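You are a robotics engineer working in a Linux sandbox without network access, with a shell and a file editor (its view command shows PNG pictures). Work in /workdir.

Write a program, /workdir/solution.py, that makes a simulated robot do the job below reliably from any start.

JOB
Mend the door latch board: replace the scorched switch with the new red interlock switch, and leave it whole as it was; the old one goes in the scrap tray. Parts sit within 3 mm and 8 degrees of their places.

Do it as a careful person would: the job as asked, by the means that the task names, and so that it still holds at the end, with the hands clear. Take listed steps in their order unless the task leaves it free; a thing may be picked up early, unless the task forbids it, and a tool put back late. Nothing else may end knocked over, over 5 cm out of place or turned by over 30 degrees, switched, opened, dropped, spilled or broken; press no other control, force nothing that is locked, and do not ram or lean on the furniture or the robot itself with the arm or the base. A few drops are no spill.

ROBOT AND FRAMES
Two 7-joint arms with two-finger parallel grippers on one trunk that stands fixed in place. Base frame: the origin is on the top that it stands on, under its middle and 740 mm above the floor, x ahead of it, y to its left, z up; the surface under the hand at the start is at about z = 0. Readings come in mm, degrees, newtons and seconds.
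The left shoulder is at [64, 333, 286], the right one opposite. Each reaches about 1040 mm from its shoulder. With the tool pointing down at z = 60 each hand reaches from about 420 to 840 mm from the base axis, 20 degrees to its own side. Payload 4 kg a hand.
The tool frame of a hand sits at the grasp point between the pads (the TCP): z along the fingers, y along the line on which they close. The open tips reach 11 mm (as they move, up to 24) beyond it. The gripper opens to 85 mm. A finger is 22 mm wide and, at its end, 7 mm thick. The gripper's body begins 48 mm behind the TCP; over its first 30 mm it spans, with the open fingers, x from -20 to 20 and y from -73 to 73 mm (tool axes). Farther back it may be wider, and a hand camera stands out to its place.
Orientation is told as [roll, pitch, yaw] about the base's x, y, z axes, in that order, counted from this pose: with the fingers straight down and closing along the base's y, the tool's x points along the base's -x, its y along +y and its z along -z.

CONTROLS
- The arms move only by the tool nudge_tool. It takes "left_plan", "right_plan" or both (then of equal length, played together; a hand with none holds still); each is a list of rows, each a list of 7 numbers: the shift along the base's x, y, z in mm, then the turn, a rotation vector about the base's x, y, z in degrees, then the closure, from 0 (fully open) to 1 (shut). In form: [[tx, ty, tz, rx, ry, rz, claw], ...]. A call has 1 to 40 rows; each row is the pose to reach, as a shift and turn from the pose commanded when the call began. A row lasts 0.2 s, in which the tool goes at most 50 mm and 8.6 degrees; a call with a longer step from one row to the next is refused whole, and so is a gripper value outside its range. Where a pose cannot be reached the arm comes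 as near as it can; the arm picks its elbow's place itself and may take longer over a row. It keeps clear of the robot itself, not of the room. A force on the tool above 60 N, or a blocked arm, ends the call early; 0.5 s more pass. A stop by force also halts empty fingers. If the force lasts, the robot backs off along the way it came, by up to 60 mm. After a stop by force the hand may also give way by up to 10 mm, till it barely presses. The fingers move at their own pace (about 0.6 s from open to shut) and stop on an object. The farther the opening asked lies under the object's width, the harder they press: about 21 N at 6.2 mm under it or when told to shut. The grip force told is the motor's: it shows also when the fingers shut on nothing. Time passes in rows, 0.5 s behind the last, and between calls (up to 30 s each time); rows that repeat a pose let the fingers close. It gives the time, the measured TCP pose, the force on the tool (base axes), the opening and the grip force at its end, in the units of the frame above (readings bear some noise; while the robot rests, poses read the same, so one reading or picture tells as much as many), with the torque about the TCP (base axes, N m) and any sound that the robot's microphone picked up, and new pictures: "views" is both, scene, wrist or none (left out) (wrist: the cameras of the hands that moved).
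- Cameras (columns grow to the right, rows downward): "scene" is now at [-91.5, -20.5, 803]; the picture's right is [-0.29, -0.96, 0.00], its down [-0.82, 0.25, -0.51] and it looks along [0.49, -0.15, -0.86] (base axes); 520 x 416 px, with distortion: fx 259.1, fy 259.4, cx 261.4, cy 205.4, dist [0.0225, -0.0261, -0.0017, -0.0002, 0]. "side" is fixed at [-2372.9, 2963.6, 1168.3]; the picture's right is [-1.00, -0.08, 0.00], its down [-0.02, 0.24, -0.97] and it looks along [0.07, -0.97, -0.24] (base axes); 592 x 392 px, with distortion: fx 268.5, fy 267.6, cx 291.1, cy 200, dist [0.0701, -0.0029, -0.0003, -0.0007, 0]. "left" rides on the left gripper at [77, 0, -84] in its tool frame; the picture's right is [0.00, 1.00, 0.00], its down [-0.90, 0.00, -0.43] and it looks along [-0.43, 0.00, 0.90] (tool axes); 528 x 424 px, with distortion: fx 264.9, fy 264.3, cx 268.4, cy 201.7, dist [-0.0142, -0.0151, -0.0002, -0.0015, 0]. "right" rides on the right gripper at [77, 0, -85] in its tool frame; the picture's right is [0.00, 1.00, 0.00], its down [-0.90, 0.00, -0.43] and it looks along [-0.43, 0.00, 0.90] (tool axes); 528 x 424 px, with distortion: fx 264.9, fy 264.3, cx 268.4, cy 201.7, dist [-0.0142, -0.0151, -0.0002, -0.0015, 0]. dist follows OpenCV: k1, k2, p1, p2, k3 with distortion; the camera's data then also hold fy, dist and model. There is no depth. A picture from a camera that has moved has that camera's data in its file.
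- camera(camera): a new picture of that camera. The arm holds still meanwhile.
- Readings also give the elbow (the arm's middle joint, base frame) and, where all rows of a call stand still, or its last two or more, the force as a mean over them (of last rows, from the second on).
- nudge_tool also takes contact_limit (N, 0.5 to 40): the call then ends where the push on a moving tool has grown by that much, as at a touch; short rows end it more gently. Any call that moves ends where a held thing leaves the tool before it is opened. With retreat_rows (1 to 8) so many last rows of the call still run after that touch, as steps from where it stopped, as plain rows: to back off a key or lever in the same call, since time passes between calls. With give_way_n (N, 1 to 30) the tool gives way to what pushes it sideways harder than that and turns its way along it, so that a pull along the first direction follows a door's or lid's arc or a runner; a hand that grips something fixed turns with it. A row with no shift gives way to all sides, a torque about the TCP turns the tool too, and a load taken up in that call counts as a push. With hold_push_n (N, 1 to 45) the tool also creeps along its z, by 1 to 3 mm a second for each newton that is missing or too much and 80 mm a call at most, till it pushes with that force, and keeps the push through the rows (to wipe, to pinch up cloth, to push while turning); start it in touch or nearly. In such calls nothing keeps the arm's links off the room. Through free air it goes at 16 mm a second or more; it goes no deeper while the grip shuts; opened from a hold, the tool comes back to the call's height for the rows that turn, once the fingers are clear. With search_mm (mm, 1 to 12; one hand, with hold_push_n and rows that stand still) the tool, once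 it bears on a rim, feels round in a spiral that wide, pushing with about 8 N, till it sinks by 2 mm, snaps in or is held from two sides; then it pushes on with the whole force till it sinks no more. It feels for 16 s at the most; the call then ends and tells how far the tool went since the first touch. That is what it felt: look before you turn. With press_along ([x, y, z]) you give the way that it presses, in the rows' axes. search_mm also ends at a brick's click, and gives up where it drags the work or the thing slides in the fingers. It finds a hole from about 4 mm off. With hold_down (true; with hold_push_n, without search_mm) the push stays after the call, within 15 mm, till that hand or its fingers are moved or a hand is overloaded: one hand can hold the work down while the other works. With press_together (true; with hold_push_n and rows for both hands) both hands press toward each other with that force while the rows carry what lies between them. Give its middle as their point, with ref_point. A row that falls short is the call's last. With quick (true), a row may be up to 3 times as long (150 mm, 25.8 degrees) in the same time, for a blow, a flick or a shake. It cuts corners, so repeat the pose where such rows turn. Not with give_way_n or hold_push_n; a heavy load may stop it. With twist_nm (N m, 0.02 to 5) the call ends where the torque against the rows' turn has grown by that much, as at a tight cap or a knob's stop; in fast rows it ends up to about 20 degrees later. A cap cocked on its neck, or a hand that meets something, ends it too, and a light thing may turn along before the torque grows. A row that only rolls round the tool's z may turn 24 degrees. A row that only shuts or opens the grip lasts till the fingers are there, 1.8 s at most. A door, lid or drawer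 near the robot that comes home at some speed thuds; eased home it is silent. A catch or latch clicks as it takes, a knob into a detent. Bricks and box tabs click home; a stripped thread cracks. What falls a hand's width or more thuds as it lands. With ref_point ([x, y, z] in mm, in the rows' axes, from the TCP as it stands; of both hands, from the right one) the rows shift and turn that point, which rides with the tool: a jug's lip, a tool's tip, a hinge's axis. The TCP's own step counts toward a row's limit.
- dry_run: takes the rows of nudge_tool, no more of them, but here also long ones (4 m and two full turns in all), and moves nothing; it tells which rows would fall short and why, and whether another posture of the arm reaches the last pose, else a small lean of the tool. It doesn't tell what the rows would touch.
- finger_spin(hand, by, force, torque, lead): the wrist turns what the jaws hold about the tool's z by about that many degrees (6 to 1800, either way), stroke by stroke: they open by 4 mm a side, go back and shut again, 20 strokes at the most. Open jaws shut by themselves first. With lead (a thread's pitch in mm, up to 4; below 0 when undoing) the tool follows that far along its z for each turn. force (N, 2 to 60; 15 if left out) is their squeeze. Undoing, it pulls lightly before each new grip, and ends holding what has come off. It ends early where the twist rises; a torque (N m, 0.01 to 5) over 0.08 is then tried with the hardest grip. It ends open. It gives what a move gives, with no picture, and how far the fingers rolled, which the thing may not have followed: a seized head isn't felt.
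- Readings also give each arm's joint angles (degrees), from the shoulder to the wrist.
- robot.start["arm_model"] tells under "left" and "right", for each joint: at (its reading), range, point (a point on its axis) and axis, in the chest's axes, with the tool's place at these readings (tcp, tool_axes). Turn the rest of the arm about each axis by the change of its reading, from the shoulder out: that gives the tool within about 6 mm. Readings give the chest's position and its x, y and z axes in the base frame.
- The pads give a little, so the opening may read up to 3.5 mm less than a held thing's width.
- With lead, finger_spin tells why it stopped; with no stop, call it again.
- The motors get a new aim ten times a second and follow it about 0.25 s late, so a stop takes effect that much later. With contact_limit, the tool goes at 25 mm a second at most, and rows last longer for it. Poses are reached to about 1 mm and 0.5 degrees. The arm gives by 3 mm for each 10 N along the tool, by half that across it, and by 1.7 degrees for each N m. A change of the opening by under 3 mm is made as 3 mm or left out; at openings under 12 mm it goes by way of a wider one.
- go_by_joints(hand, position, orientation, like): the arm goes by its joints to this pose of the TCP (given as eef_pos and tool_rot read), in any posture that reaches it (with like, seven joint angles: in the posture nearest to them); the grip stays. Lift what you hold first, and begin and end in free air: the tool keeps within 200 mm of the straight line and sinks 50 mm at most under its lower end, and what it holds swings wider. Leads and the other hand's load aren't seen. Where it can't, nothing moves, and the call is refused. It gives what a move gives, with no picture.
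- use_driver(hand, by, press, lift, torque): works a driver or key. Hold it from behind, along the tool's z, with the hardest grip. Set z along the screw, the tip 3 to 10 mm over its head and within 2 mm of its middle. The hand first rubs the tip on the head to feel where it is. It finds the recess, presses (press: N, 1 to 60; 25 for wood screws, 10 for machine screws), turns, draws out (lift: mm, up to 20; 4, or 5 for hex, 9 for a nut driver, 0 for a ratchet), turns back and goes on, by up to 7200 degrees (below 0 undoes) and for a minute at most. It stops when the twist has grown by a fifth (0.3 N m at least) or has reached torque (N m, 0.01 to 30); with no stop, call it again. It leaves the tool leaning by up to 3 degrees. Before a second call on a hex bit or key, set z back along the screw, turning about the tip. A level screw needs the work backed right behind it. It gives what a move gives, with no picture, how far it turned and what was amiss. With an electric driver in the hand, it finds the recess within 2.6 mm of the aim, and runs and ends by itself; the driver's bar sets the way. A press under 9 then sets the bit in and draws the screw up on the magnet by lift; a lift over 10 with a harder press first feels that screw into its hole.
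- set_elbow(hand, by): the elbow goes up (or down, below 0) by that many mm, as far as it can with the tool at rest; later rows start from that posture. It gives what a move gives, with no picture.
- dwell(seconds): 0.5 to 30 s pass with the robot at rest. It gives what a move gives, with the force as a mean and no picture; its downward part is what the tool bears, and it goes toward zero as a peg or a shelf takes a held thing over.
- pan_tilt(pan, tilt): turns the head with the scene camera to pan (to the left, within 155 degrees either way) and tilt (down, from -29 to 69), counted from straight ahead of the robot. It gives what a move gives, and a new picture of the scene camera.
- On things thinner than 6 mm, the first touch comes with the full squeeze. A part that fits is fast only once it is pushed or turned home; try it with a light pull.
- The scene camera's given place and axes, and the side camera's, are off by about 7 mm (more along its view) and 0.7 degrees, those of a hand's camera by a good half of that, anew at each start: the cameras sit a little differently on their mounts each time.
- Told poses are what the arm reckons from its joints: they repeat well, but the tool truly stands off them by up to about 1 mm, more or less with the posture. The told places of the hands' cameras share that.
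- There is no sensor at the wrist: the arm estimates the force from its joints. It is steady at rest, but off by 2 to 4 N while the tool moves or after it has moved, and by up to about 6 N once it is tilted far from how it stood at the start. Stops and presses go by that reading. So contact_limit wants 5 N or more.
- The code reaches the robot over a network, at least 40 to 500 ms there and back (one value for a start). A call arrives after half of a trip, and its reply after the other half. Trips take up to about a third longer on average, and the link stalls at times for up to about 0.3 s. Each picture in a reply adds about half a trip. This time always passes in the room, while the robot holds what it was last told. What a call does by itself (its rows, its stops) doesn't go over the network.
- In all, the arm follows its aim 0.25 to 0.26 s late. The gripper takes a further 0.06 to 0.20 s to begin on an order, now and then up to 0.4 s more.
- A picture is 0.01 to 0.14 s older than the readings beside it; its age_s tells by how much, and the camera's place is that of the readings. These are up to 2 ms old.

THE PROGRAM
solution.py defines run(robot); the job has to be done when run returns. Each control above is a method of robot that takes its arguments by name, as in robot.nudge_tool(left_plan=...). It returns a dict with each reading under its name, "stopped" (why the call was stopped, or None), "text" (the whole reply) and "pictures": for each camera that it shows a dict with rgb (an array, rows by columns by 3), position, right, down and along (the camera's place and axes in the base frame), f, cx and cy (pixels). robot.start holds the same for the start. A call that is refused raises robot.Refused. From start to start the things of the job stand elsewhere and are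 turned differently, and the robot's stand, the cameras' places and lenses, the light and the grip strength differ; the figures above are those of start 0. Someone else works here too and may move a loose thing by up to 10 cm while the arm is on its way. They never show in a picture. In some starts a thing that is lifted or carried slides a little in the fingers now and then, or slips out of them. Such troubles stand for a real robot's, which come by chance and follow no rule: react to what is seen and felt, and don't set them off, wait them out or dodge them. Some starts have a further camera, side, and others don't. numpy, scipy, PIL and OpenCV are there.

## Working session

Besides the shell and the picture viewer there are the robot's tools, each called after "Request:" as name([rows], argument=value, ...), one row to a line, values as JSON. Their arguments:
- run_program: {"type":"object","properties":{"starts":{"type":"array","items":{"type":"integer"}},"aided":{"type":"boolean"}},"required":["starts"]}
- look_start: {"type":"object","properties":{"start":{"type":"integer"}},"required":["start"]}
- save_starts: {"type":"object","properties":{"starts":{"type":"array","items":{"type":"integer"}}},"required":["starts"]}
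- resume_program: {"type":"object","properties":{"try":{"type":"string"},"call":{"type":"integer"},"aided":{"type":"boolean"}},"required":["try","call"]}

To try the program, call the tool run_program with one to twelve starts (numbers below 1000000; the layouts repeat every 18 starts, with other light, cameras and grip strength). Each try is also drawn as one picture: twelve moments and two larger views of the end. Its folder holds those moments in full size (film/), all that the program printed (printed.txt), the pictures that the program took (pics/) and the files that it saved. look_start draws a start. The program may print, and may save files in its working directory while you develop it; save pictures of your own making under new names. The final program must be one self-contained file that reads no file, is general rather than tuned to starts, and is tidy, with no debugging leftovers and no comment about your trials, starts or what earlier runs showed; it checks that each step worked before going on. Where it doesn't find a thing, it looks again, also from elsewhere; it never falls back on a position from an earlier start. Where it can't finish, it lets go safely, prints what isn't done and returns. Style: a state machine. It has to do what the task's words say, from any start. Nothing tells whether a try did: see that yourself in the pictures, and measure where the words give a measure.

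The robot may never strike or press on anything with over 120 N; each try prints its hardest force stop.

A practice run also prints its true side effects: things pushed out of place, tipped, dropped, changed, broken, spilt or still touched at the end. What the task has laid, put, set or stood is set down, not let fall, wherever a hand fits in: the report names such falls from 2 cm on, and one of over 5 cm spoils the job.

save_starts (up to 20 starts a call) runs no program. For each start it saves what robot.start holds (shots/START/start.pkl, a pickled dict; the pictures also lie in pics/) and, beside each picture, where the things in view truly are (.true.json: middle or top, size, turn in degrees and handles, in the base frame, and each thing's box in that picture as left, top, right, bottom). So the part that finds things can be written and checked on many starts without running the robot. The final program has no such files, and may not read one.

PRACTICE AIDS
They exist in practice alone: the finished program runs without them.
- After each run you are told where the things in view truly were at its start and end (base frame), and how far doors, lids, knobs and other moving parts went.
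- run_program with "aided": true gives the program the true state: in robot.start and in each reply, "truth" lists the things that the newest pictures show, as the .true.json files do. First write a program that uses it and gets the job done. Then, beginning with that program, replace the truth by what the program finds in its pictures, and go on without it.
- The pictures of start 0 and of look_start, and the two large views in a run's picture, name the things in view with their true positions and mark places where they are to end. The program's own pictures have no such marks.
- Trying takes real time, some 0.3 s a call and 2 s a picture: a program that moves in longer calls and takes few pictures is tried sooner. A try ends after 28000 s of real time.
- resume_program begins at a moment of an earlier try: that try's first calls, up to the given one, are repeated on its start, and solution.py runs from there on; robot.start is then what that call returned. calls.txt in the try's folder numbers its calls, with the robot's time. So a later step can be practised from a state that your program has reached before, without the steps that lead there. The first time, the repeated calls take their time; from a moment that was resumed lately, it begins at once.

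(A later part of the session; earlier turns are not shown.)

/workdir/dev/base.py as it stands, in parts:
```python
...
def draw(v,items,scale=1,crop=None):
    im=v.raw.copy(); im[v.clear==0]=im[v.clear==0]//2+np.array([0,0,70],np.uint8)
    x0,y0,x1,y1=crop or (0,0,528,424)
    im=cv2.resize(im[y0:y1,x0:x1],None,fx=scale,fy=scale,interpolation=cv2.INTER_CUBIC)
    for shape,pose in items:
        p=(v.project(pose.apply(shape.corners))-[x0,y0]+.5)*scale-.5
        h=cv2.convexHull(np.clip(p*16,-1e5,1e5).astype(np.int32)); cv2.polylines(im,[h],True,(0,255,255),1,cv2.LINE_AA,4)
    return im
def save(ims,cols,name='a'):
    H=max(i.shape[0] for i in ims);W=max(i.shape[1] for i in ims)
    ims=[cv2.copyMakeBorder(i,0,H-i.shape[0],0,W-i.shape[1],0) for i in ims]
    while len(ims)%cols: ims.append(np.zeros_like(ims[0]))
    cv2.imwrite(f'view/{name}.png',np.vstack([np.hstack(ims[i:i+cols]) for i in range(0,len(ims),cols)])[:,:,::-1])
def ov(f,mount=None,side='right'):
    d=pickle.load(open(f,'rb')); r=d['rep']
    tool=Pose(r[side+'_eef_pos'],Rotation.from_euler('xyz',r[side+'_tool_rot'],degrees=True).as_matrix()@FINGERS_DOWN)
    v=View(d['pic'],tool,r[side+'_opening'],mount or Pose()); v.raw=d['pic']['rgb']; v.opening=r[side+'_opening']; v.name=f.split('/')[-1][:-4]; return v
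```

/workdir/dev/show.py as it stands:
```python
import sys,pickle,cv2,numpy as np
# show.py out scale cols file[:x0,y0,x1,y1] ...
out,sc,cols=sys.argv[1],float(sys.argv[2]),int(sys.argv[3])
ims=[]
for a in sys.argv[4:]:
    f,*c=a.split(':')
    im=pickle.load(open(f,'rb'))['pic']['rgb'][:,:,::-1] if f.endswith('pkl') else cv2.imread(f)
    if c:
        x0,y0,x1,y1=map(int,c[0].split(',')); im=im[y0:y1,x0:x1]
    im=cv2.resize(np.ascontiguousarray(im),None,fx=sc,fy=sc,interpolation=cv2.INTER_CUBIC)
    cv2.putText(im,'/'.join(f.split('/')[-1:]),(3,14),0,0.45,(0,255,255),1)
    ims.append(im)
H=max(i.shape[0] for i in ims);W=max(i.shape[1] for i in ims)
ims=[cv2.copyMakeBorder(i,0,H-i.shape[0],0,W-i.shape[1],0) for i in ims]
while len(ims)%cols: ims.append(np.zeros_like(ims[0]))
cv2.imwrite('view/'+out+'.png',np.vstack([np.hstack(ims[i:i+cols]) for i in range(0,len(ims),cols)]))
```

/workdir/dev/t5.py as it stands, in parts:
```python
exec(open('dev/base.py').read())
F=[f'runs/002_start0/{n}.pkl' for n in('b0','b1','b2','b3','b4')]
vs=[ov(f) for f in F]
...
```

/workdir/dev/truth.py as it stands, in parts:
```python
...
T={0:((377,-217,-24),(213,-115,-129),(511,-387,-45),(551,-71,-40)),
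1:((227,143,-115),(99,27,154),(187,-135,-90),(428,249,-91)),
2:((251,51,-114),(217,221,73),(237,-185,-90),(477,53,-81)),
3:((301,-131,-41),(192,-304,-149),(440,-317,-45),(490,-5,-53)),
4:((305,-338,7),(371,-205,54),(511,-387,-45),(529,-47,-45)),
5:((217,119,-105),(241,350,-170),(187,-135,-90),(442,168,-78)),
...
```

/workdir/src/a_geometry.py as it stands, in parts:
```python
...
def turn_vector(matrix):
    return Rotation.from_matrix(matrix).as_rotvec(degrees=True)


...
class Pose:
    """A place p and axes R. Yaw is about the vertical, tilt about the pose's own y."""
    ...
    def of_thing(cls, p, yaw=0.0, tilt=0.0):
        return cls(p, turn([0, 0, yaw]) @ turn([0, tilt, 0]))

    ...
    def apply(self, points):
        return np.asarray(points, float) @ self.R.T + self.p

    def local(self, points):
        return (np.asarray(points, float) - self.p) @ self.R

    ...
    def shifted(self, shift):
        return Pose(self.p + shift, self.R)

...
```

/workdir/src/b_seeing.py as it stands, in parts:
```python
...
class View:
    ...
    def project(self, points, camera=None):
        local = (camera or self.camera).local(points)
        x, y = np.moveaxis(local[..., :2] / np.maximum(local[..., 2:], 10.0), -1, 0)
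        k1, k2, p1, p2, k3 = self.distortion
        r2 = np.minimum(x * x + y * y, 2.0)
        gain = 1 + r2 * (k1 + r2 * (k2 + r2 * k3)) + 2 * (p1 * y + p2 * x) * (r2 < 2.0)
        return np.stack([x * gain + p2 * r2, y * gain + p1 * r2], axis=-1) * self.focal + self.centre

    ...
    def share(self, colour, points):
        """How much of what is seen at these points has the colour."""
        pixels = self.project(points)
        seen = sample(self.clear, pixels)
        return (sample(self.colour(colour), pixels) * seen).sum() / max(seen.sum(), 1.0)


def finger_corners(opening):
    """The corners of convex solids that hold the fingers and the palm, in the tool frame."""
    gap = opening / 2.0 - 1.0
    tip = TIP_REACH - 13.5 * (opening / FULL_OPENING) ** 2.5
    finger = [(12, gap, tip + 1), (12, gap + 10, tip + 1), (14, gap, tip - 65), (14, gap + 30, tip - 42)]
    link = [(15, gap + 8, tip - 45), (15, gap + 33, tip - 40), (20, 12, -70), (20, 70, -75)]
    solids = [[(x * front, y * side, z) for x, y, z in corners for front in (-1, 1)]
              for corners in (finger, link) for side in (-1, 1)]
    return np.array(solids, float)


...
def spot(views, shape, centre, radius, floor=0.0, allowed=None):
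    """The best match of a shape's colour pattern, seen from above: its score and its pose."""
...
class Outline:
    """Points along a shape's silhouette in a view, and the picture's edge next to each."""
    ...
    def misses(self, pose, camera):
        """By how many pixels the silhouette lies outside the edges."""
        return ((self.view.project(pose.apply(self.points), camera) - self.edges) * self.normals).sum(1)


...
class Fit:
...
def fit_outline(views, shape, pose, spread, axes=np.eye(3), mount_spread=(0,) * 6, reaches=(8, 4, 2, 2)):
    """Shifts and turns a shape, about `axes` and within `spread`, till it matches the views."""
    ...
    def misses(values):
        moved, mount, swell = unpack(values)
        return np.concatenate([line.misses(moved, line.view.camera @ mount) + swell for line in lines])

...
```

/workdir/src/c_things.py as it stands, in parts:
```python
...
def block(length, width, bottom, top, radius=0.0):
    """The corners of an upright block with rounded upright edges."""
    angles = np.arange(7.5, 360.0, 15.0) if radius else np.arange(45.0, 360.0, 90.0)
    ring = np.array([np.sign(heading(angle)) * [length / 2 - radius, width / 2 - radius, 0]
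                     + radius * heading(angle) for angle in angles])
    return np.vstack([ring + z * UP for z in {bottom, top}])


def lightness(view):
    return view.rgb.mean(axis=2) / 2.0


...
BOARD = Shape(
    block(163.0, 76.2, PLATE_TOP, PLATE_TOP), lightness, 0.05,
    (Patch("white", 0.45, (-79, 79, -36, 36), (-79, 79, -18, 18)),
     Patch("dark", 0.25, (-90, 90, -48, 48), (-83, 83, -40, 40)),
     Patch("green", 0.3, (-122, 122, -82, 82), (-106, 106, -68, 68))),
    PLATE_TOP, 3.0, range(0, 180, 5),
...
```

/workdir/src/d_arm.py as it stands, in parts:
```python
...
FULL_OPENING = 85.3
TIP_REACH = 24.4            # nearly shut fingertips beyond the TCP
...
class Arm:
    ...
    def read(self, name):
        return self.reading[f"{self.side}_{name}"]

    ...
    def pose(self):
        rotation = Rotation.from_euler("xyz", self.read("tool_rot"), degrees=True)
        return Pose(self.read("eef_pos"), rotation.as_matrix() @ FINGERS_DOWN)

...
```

View /workdir/view/a.png

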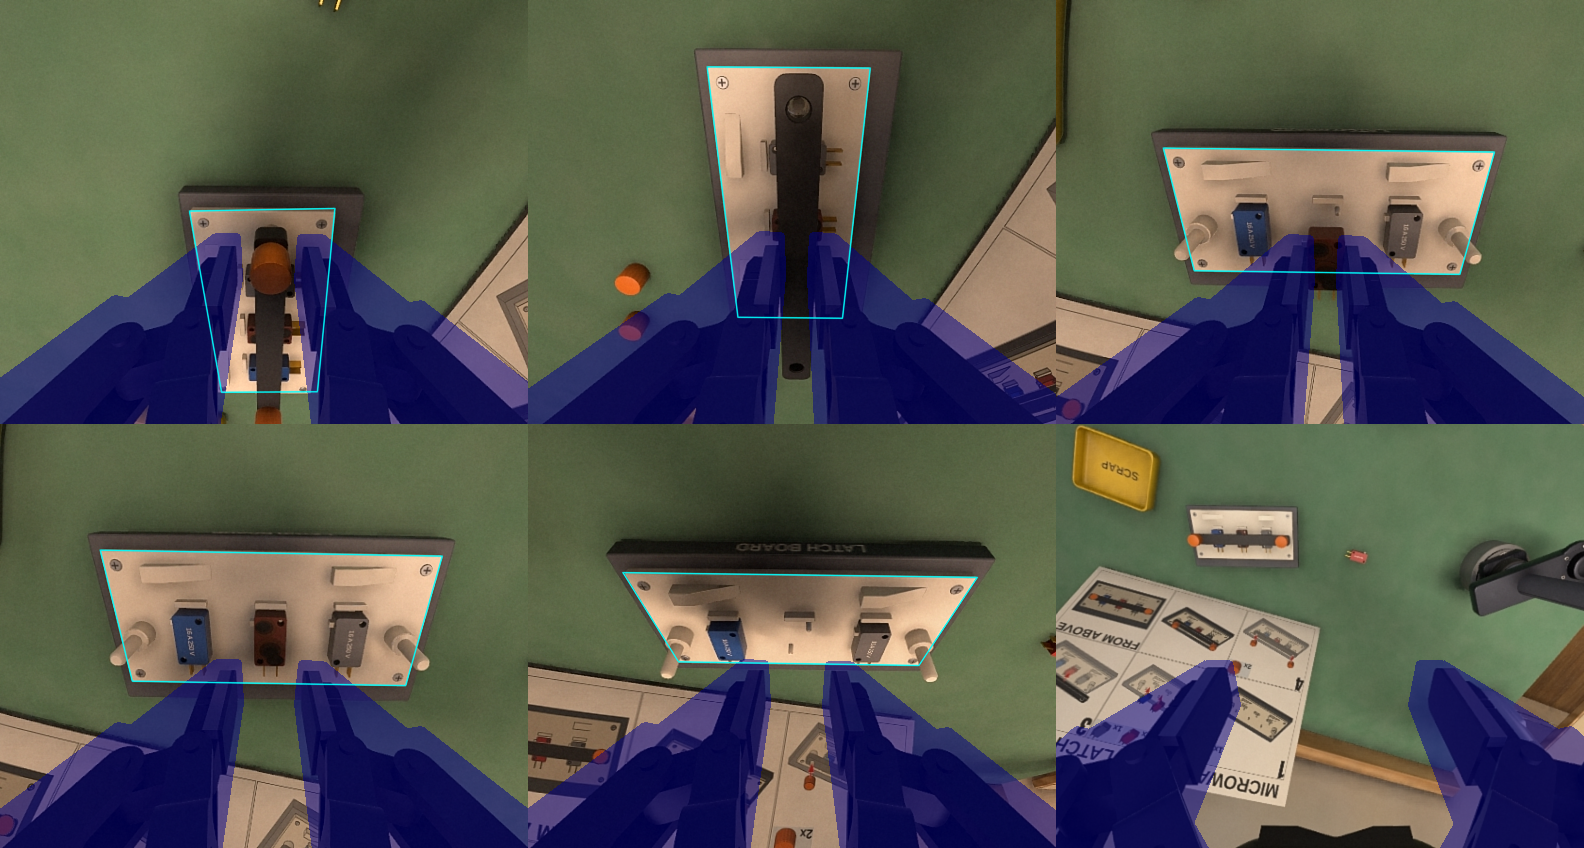

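```bash
cd /workdir && python3 dev/show.py a 6 2 runs/004_start0/cap0_pre.pkl:170,175,300,245 runs/004_start0/e3.pkl:70,105,200,175 runs/004_start0/d0.pkl:80,100,210,170 runs/004_start0/cap0_set.pkl:370,200,500,290
```

```text
(no output)
```

View /workdir/view/a.png

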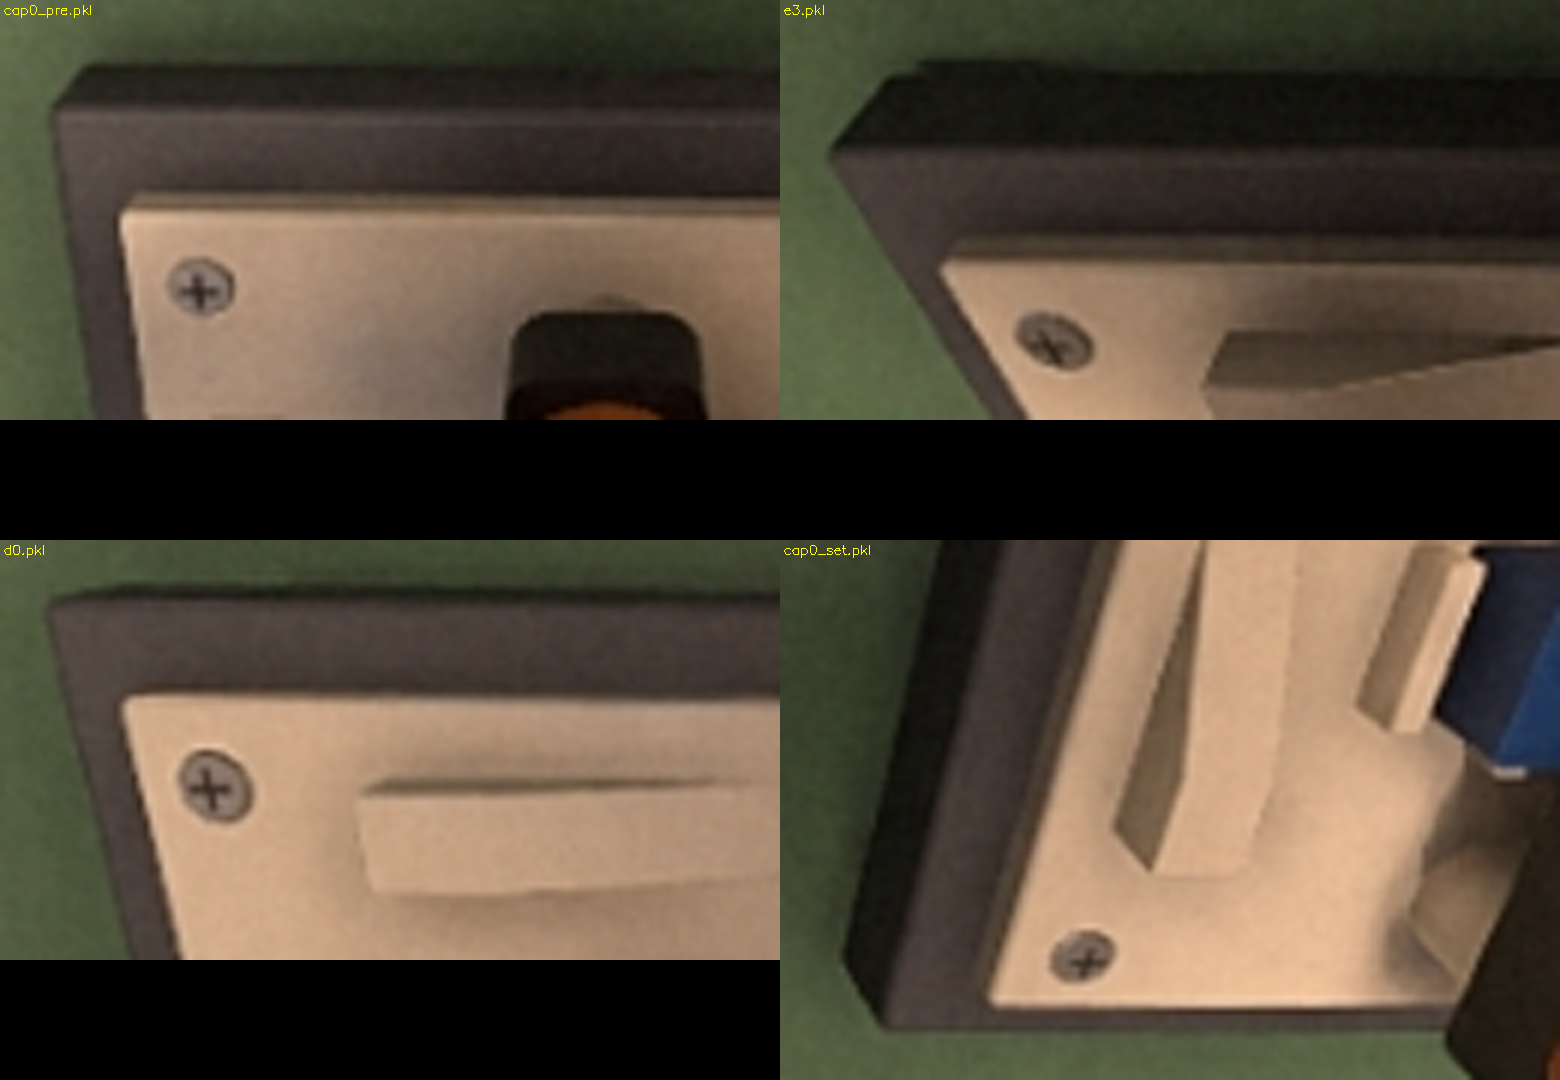

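```bash
cd /workdir && cat > dev/t6.py <<'E'
exec(open('dev/base.py').read())
a=pickle.load(open('dev/m0.pkl','rb')); M=Pose(*a[:2]); B=Pose(*a[2:])
ims=[]
for n in('cap0_pre','cap0_up'):
    v=ov(f'runs/004_start0/{n}.pkl',M)
    L=Outline(v,BOARD,B,v.camera,4)
    im=draw(v,[(BOARD,B)],3,(160,160,380,424))
    for e in L.edges: cv2.circle(im,tuple(((e-[160,160]+.5)*3).astype(int)),2,(255,0,0),-1)
    ims.append(im); print(L.misses(B,v.camera).round(1))
save(ims,2)
E
python3 dev/t6.py
```

```text
[ 2.1  2.   2.2  2.1  2.2  2.2  2.2  2.3  2.2 -0.4 -0.4 -0.4 -0.5 -0.5 -0.4 -0.5 -0.6 -0.5 -0.5 -0.5 -0.6 -0.5 -0.6 -0.7 -0.7 -0.7 -0.7 -3.6 -3.5 -3.4 -3.4 -3.6 -3.6 -3.5 -3.5 -3.5 -3.6 -3.6 -3.7
 -3.7 -3.7 -3.6 -3.7 -3.8 -3.7 -3.7 -3.8 -3.8 -0.7 -0.8 -0.8 -0.7 -0.6 -0.7 -0.8 -0.6 -2.8 -2.6 -2.6 -2.7 -2.6 -2.6 -0.1 -0.2  0.1 -0.  -0.1 -0.1 -0.  -0.1 -0.3 -0.2 -0.1 -0.1 -0.2 -0.3 -0.3 -0.3
 -0.3 -0.3 -0.4]
[ 0.5  1.6  1.3  1.6  1.4  1.5  1.6  1.5  1.6  1.4  1.7  1.7  1.6  1.7  1.6  1.7 -0.8 -0.5 -0.6 -0.6 -0.6 -0.7 -0.7 -1.2 -0.7 -1.5 -1.  -0.7 -1.3 -1.8 -0.7 -0.7 -1.9 -1.9 -2.3 -2.5 -2.6 -2.6 -2.6
 -2.7 -2.6 -2.6 -2.6 -2.5 -2.6 -2.5 -2.6 -2.7 -2.7 -2.5 -2.5 -2.5 -1.  -2.7 -1.1 -2.7 -2.7 -1.  -1.3 -1.2 -0.9 -2.2 -2.1 -2.1 -2.1 -2.  -2.2 -2.  -2.  -2.2 -1.9 -2.  -2.  -0.1 -0.1 -0.2 -0.2  0.1
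  0.   0.2]
```

View /workdir/view/a.png

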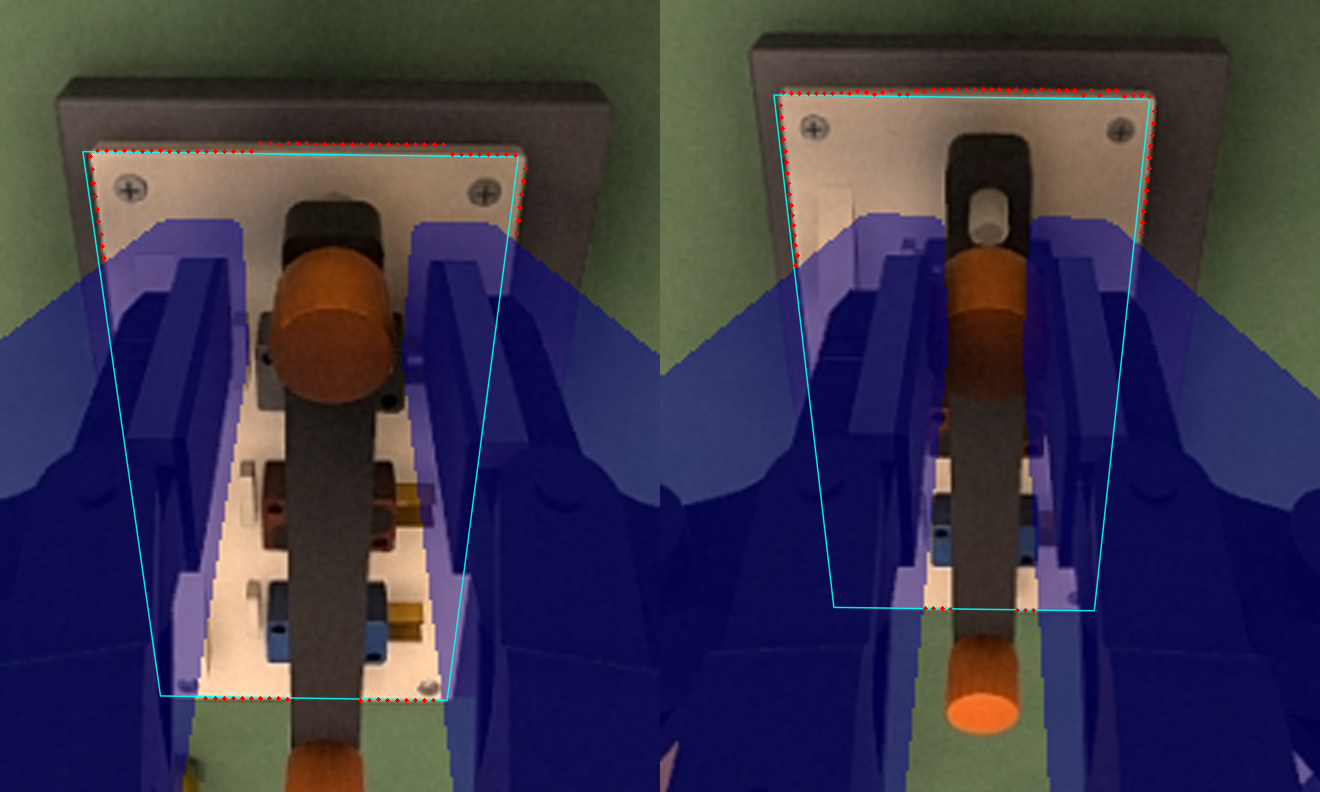

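```bash
cd /workdir && python3 - <<'E'
s=open('src/c_things.py').read()
s=s.replace("return view.rgb.mean(axis=2) / 2.0","return (view.rgb.mean(axis=2) / 2.0) ** 2").replace("PLATE_TOP), lightness, 0.05","PLATE_TOP), lightness, 0.025")
open('src/c_things.py','w').write(s)
s=open('src/b_seeing.py').read()
s=s.replace("""    gap = opening / 2.0 - 1.0
    tip = TIP_REACH - 13.5 * (opening / FULL_OPENING) ** 2.5
    finger = [(12, gap, tip + 1), (12, gap + 10, tip + 1), (14, gap, tip - 65), (14, gap + 30, tip - 42)]
    link = [(15, gap + 8, tip - 45), (15, gap + 33, tip - 40), (20, 12, -70), (20, 70, -75)]
""","""    gap = opening / 2.0 + 1.0
    tip = TIP_REACH - 13.5 * (opening / FULL_OPENING) ** 2.5
    finger = [(11, gap, tip), (11, gap + 6, tip), (13, gap, tip - 65), (13, gap + 22, tip - 42)]
    link = [(15, gap + 8, tip - 45), (15, gap + 26, tip - 42), (20, 12, -70), (20, 66, -75)]
""")
open('src/b_seeing.py','w').write(s)
E
cat > dev/t7.py <<'E'
exec(open('dev/base.py').read())
import dataclasses
N='cap0_pre cap0_up cap1_pre cap1_up bar_pre bar_up old_pre old_up d0 d1 e0 e1 e2 e3 e4 e5 e6 e7'.split()
F=[f'runs/002_start0/{n}.pkl' for n in('b0','b1','b2','b3','b4')]+[f'runs/004_start0/{n}.pkl' for n in N]
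a=pickle.load(open('dev/m0.pkl','rb')); M=Pose(*a[:2]); B=Pose(*a[2:])
vs=[ov(f,M) for f in F]
for L,W in((163,76.2),(163,76),(163,75.6),(163.5,76),(162.5,76),(164,76),(162,76)):
    sh=dataclasses.replace(BOARD,corners=block(L,W,19,19)); r=[]
    for v in vs:
        g=fit_outline([v],sh,B,(5,5,3,1,1,2),reaches=(4,2,2)); o=Outline(v,sh,g.pose,v.camera,2); m=o.misses(g.pose,v.camera); r.append((np.median(np.abs(m-np.median(m))),np.median(m)))
    f=fit_outline(vs[:5]+vs[7:],sh,B,(10,10,0,0,0,5),mount_spread=(5,5,8,1,1,1),reaches=(4,2,2))
    print(L,W,np.mean(r,0).round(3),f.pose.p,round(f.pose.yaw,2),(M@f.mount).p,turn_vector((M@f.mount).R),round(f.support,3))
f=fit_outline(vs[:5]+vs[7:],BOARD,B,(10,10,0,0,0,5),mount_spread=(5,5,8,1,1,1),reaches=(4,2,2)); M=M@f.mount; B=f.pose
pickle.dump((M.p,M.R,B.p,B.R),open('dev/m1.pkl','wb'))
for fn in F:
    v=ov(fn,M); g=fit_outline([v],BOARD,B.shifted([2,-1,0]),(5,5,0,0,0,2)); h=fit_outline([v],BOARD,B.shifted([2,-1,0]),(5,5,1,0,0,2))
    print(v.name,v.tool.p,round(v.tool.yaw),B.local(g.pose.p)[:2],round(g.pose.yaw-B.yaw,2),round(g.support,2),'| free z',B.local(h.pose.p),round(h.support,2))
E
python3 dev/t7.py
```

```text
163 76.2 [ 0.08 -0.01] [ 374.92 -222.23    0.  ] -24.1 [-0.93 -4.26  6.31] [ 0.32 -0.01 -0.38] 0.9
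163 76 [ 0.08 -0.17] [ 374.93 -222.26    0.  ] -24.09 [-0.96 -4.25  6.13] [ 0.31 -0.01 -0.4 ] 0.896
163 75.6 [ 0.08 -0.61] [ 374.95 -222.31    0.  ] -24.02 [-0.99 -4.21  5.78] [ 0.32 -0.   -0.46] 0.869
163.5 76 [ 0.08 -0.43] [ 374.95 -222.32    0.  ] -24.05 [-0.98 -4.28  5.54] [ 0.31 -0.01 -0.43] 0.881
162.5 76 [0.08 0.  ] [ 374.91 -222.2     0.  ] -24.1 [-0.97 -4.22  6.73] [ 0.32  0.   -0.37] 0.895
164 76 [ 0.08 -0.69] [ 374.96 -222.39    0.  ] -24.01 [-1.01 -4.34  4.94] [ 0.29 -0.01 -0.47] 0.852
162 76 [0.08 0.15] [ 374.88 -222.14    0.  ] -24.09 [-1.   -4.19  7.35] [ 0.33  0.02 -0.36] 0.868
b0 [ 375.1 -221.9  117.4] 66 [-0.01  0.09] -0.12 0.87 | free z [-0.01  0.06  0.07] 0.87
b1 [ 381.7 -205.7   80.9] 66 [0.15 0.23] -0.07 0.87 | free z [0.15 0.17 0.15] 0.87
b2 [ 374.6 -221.1   82.5] 66 [0.02 0.02] 0.0 0.59 | free z [ 0.01  0.26 -0.21] 0.59
b3 [ 380.5 -219.1   99. ] -24 [-0.25 -0.06] 0.08 0.97 | free z [-0.19 -0.06 -0.31] 0.97
b4 [ 406.9 -230.4   91.4] -24 [ 0.29 -0.2 ] 0.01 0.91 | free z [ 0.29 -0.2   0.29] 0.91
cap0_pre [ 314.8 -190.    66. ] -24 [-0.21  0.47] -0.03 0.93 | free z [-0.56  0.51  0.39] 0.93
cap0_up [ 315.2 -189.6   90.5] -24 [-0.42  0.66] 0.15 0.85 | free z [-0.68  0.67  0.37] 0.85
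cap1_pre [ 438.7 -245.2   65.6] -24 [-0.07 -0.08] 0.12 0.94 | free z [-0.08 -0.07  0.19] 0.94
cap1_up [ 439.  -244.6   91. ] -24 [ 0.12 -0.01] 0.13 0.95 | free z [0.05 0.   0.25] 0.95
bar_pre [ 377.3 -217.9   55.1] -24 [-0.01  0.33] 0.15 0.95 | free z [-0.02  0.33  0.05] 0.95
bar_up [ 377.4 -217.4   80.4] -24 [0.12 0.36] 0.18 0.94 | free z [ 0.13  0.35 -0.06] 0.94
old_pre [ 378.3 -215.1   45.2] 66 [0.05 0.02] 0.01 0.92 | free z [ 0.05  0.05 -0.05] 0.92
old_up [ 378.5 -214.6   70.3] 66 [-0.05 -0.13] -0.05 0.91 | free z [-0.05 -0.12 -0.01] 0.91
d0 [ 382.3 -204.7   69.8] 66 [-0.01  0.07] -0.03 0.96 | free z [-0.01 -0.01  0.19] 0.96
d1 [ 384.2 -201.5   68.6] 66 [-0.11 -0.01] 0.03 0.95 | free z [-0.11 -0.04  0.09] 0.95
e0 [ 378.4 -213.1   89.4] 66 [-0.02 -0.11] 0.03 0.95 | free z [-0.02 -0.08 -0.05] 0.95
e1 [ 383.9 -203.8   65.4] 66 [ 0.01 -0.16] 0.04 0.96 | free z [ 0.01 -0.12 -0.09] 0.96
e2 [ 385.  -200.7   65.1] 66 [ 0.22 -0.16] 0.04 0.96 | free z [ 0.22 -0.15 -0.03] 0.96
e3 [ 370.3 -233.1   77.9] 66 [-0.18  0.05] -0.18 0.92 | free z [-0.2   0.55 -0.45] 0.91
e4 [ 380.9 -216.4   89.1] 20 [-0.07  0.07] 0.05 1.0 | free z [-0.04  0.22 -0.49] 1.0
e5 [ 380.6 -218.1   89.1] -24 [-0.08  0.4 ] 0.19 0.97 | free z [-0.04  0.4  -0.23] 0.97
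e6 [ 407.3 -230.6   81.6] -24 [-0.03 -0.04] 0.03 0.96 | free z [-0.03 -0.03  0.37] 0.96
e7 [ 402.  -229.    82.1] -32 [ 0.13 -0.12] 0.09 0.96 | free z [ 0.14 -0.08  0.54] 0.96
```

```bash
cd /workdir && cat > dev/t8.py <<'E'
exec(open('dev/base.py').read())
a=pickle.load(open('dev/m1.pkl','rb')); M=Pose(*a[:2]); B=Pose(*a[2:]); ims=[]
def V_(n): return ov(f'runs/00{2 if n[0] in "abs" and len(n)==2 else 4}_start0/{n}.pkl',M)
def show(v,sh,p,r=45):
    u=v.project(p.apply([0,0,5])).astype(int); x0=int(np.clip(u[0]-r,0,528-2*r)); y0=int(np.clip(u[1]-r,0,424-2*r))
    ims.append(draw(v,[(sh,p)],135/r,(x0,y0,x0+2*r,y0+2*r)))
for n,sh,seat in [(n,CAP,(x,4.8,40)) for n,x in(('b0',68),('b0',-68),('b1',68),('b1',-68),('b3',-68),('b4',68),('b4',-68),('cap0_pre',-68),('cap1_pre',68))]+[(n,BAR,(0,4.8,29.3)) for n in('b0','b1','b3','b4','bar_pre','cap1_up')]+[(n,SWITCH,(0,4.8,19)) for n in('d0','d1','old_pre')]:
    v=V_(n); b=fit_outline([v],BOARD,B,(5,5,0,0,0,2)).pose
    g=fit_outline([v],sh,b@Pose(seat),(3,3,0,0,0,0 if sh is CAP else 3),reaches=(4,2,2)); print(n,seat,b.local(g.pose.p),round(g.pose.yaw-b.yaw,2),round(g.support,2)); show(v,sh,g.pose,140 if sh is BAR else 45)
for n in('s0','s1','s2'):
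    v=V_(n); sc,p=spot([v],SWITCH,np.array([213,-115,0]),130); g=fit_outline([v],SWITCH,p,(5,5,0,0,0,8)); tw=g.pose@Pose.of_thing((0,0,0),180)
    print(n,v.tool.p,round(v.tool.yaw),round(sc,2),p.p,p.yaw,g.pose.p,round(g.pose.yaw,2),round(g.support,2),[round(v.share('gold',q.apply(SWITCH.end_mark[1])),2) for q in(g.pose,tw)]); show(v,SWITCH,g.pose)
for n,sh,c in(('f0',BAR,(401,-450)),('f1',BAR,(401,-450)),('f0',CAP,(380,-350)),('f1',CAP,(421,-381)),('cap0_set',CAP,(380,-350)),('cap1_set',CAP,(421,-381))):
    v=V_(n); sc,p=spot([v],sh,np.r_[c,0],30); g=fit_outline([v],sh,p,(5,5,0,0,0,0 if sh is CAP else 8))
    print(n,v.tool.p,round(v.tool.yaw),round(sc,2),p.p,p.yaw,g.pose.p,round(g.pose.yaw,2),round(g.support,2)); show(v,sh,g.pose,140 if sh is BAR else 45)
for n,sh,z,yw in(('cap0_up',CAP,26,0),('cap0_air',CAP,26,0),('cap1_up',CAP,26,0),('bar_up',BAR,25.7,0),('bar_air',BAR,25.7,0),('old_up',SWITCH,26,-90),('old_air',SWITCH,26,-90)):
    v=V_(n); T_=Pose.of_thing(v.tool.p,v.tool.yaw); p=T_@Pose.of_thing((0,0,-z),yw)
    g=fit_outline([v],sh,p,(4,1,0,0,0,1 if sh is BAR else 0),axes=T_.R);h=fit_outline([v],sh,p,(4,1,2,0,3,1 if sh is BAR else 0),axes=T_.R)
    print(n,T_.local(g.pose.p),round(g.pose.yaw-p.yaw,2),round(g.support,2),'|',T_.local(h.pose.p),turn_vector(T_.R.T@h.pose.R@p.R.T@T_.R),round(h.support,2)); show(v,sh,g.pose,170 if sh is BAR else 45)
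save(ims,7)
E
python3 dev/t8.py
```

```text
b0 (68, 4.8, 40) [67.82  4.39 40.  ] 0.0 0.8
b0 (-68, 4.8, 40) [-67.95   4.53  40.  ] 0.0 0.73
b1 (68, 4.8, 40) [68.09  4.38 40.  ] 0.0 0.79
b1 (-68, 4.8, 40) [-68.15   4.74  40.  ] 0.0 0.74
b3 (-68, 4.8, 40) [-67.56   4.59  40.  ] 0.0 0.64
b4 (68, 4.8, 40) [68.03  4.65 40.  ] 0.0 0.68
b4 (-68, 4.8, 40) [-68.14   4.49  40.  ] 0.0 0.72
cap0_pre (-68, 4.8, 40) [-67.66   4.34  40.  ] 0.0 0.6
cap1_pre (68, 4.8, 40) [67.67  4.51 40.  ] 0.0 0.85
b0 (0, 4.8, 29.3) [ 0.03  4.86 29.3 ] 0.03 0.8
b1 (0, 4.8, 29.3) [ 0.16  4.84 29.3 ] 0.04 0.85
b3 (0, 4.8, 29.3) [ 0.36  4.41 29.3 ] -0.02 0.64
b4 (0, 4.8, 29.3) [ 6.91  4.47 29.3 ] 0.04 0.69
bar_pre (0, 4.8, 29.3) [ 0.26  4.35 29.3 ] -0.08 0.78
cap1_up (0, 4.8, 29.3) [-1.33  4.4  29.3 ] -0.03 0.75
d0 (0, 4.8, 19) [ 0.43  4.88 19.  ] 0.02 1.0
d1 (0, 4.8, 19) [ 0.42  4.73 19.  ] 0.18 0.84
old_pre (0, 4.8, 19) [ 0.44  5.72 19.  ] 0.08 0.7
s0 [ 223.9 -101.6   47.1] 52 1.0 [ 211.5 -112.     0. ] 50.0 [ 210.96 -112.33    0.  ] 51.96 0.81 [np.float32(0.0), np.float32(0.46)]
s1 [214.2 -98.3  47.2] 90 1.0 [ 211.5 -112.     0. ] 50.0 [ 210.78 -112.41    0.  ] 51.75 0.84 [np.float32(0.0), np.float32(0.43)]
s2 [ 228.9 -115.2   46.5] 0 1.0 [ 211.5 -112.     0. ] 50.0 [ 210.74 -112.85    0.  ] 51.59 0.9 [np.float32(0.0), np.float32(0.32)]
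f0 [ 431.1 -463.6   60.2] -24 0.93 [ 403. -450.    0.] -204.0 [ 399.83 -450.42    0.  ] -203.74 0.76
f1 [ 402.2 -443.2   70. ] 66 0.98 [ 403. -452.    0.] -204.0 [ 400.05 -449.92    0.  ] -203.99 1.0
f0 [ 431.1 -463.6   60.2] -24 1.0 [ 380.  -351.5    0. ] 0.0 [ 379.19 -349.55    0.  ] 0.0 0.83
f1 [ 402.2 -443.2   70. ] 66 0.88 [ 419.5 -381.     0. ] 0.0 [ 420.29 -380.41    0.  ] 0.0 0.88
cap0_set [ 379.4 -350.4   60.3] -24 0.97 [ 380. -350.    0.] 0.0 [ 380.6  -350.33    0.  ] 0.0 0.77
cap1_set [ 420.3 -379.2   60.4] -24 0.98 [ 418.  -379.5    0. ] 0.0 [ 420.69 -381.      0.  ] 0.0 0.77
cap0_up [ -0.01  -0.54 -26.  ] 0.0 0.67 | [  0.03  -0.48 -25.59] [ 0.   -3.32  0.  ] 0.66
cap0_air [  0.66  -0.79 -26.  ] 0.0 0.94 | [  2.99  -0.75 -27.68] [ 0.   -8.17 -0.  ] 0.91
cap1_up [  0.38  -0.88 -26.  ] 0.0 0.77 | [  0.76  -0.76 -24.71] [ -0.   -11.63  -0.  ] 0.75
bar_up [  0.5   -0.55 -25.7 ] 0.17 0.9 | [  0.47  -0.55 -25.62] [-0.    0.29  0.17] 0.9
bar_air [ -0.15  -0.53 -25.7 ] 0.14 0.98 | [ -0.25  -0.53 -24.81] [0.   0.74 0.14] 1.0
old_up [ -4.17  -0.96 -26.  ] 0.0 0.98 | [ -0.71  -0.96 -30.34] [-0.   -3.35  0.  ] 0.99
old_air [ -4.47  -0.88 -26.  ] 0.0 0.97 | [ -2.17  -0.88 -29.07] [0.   0.11 0.  ] 0.97
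```

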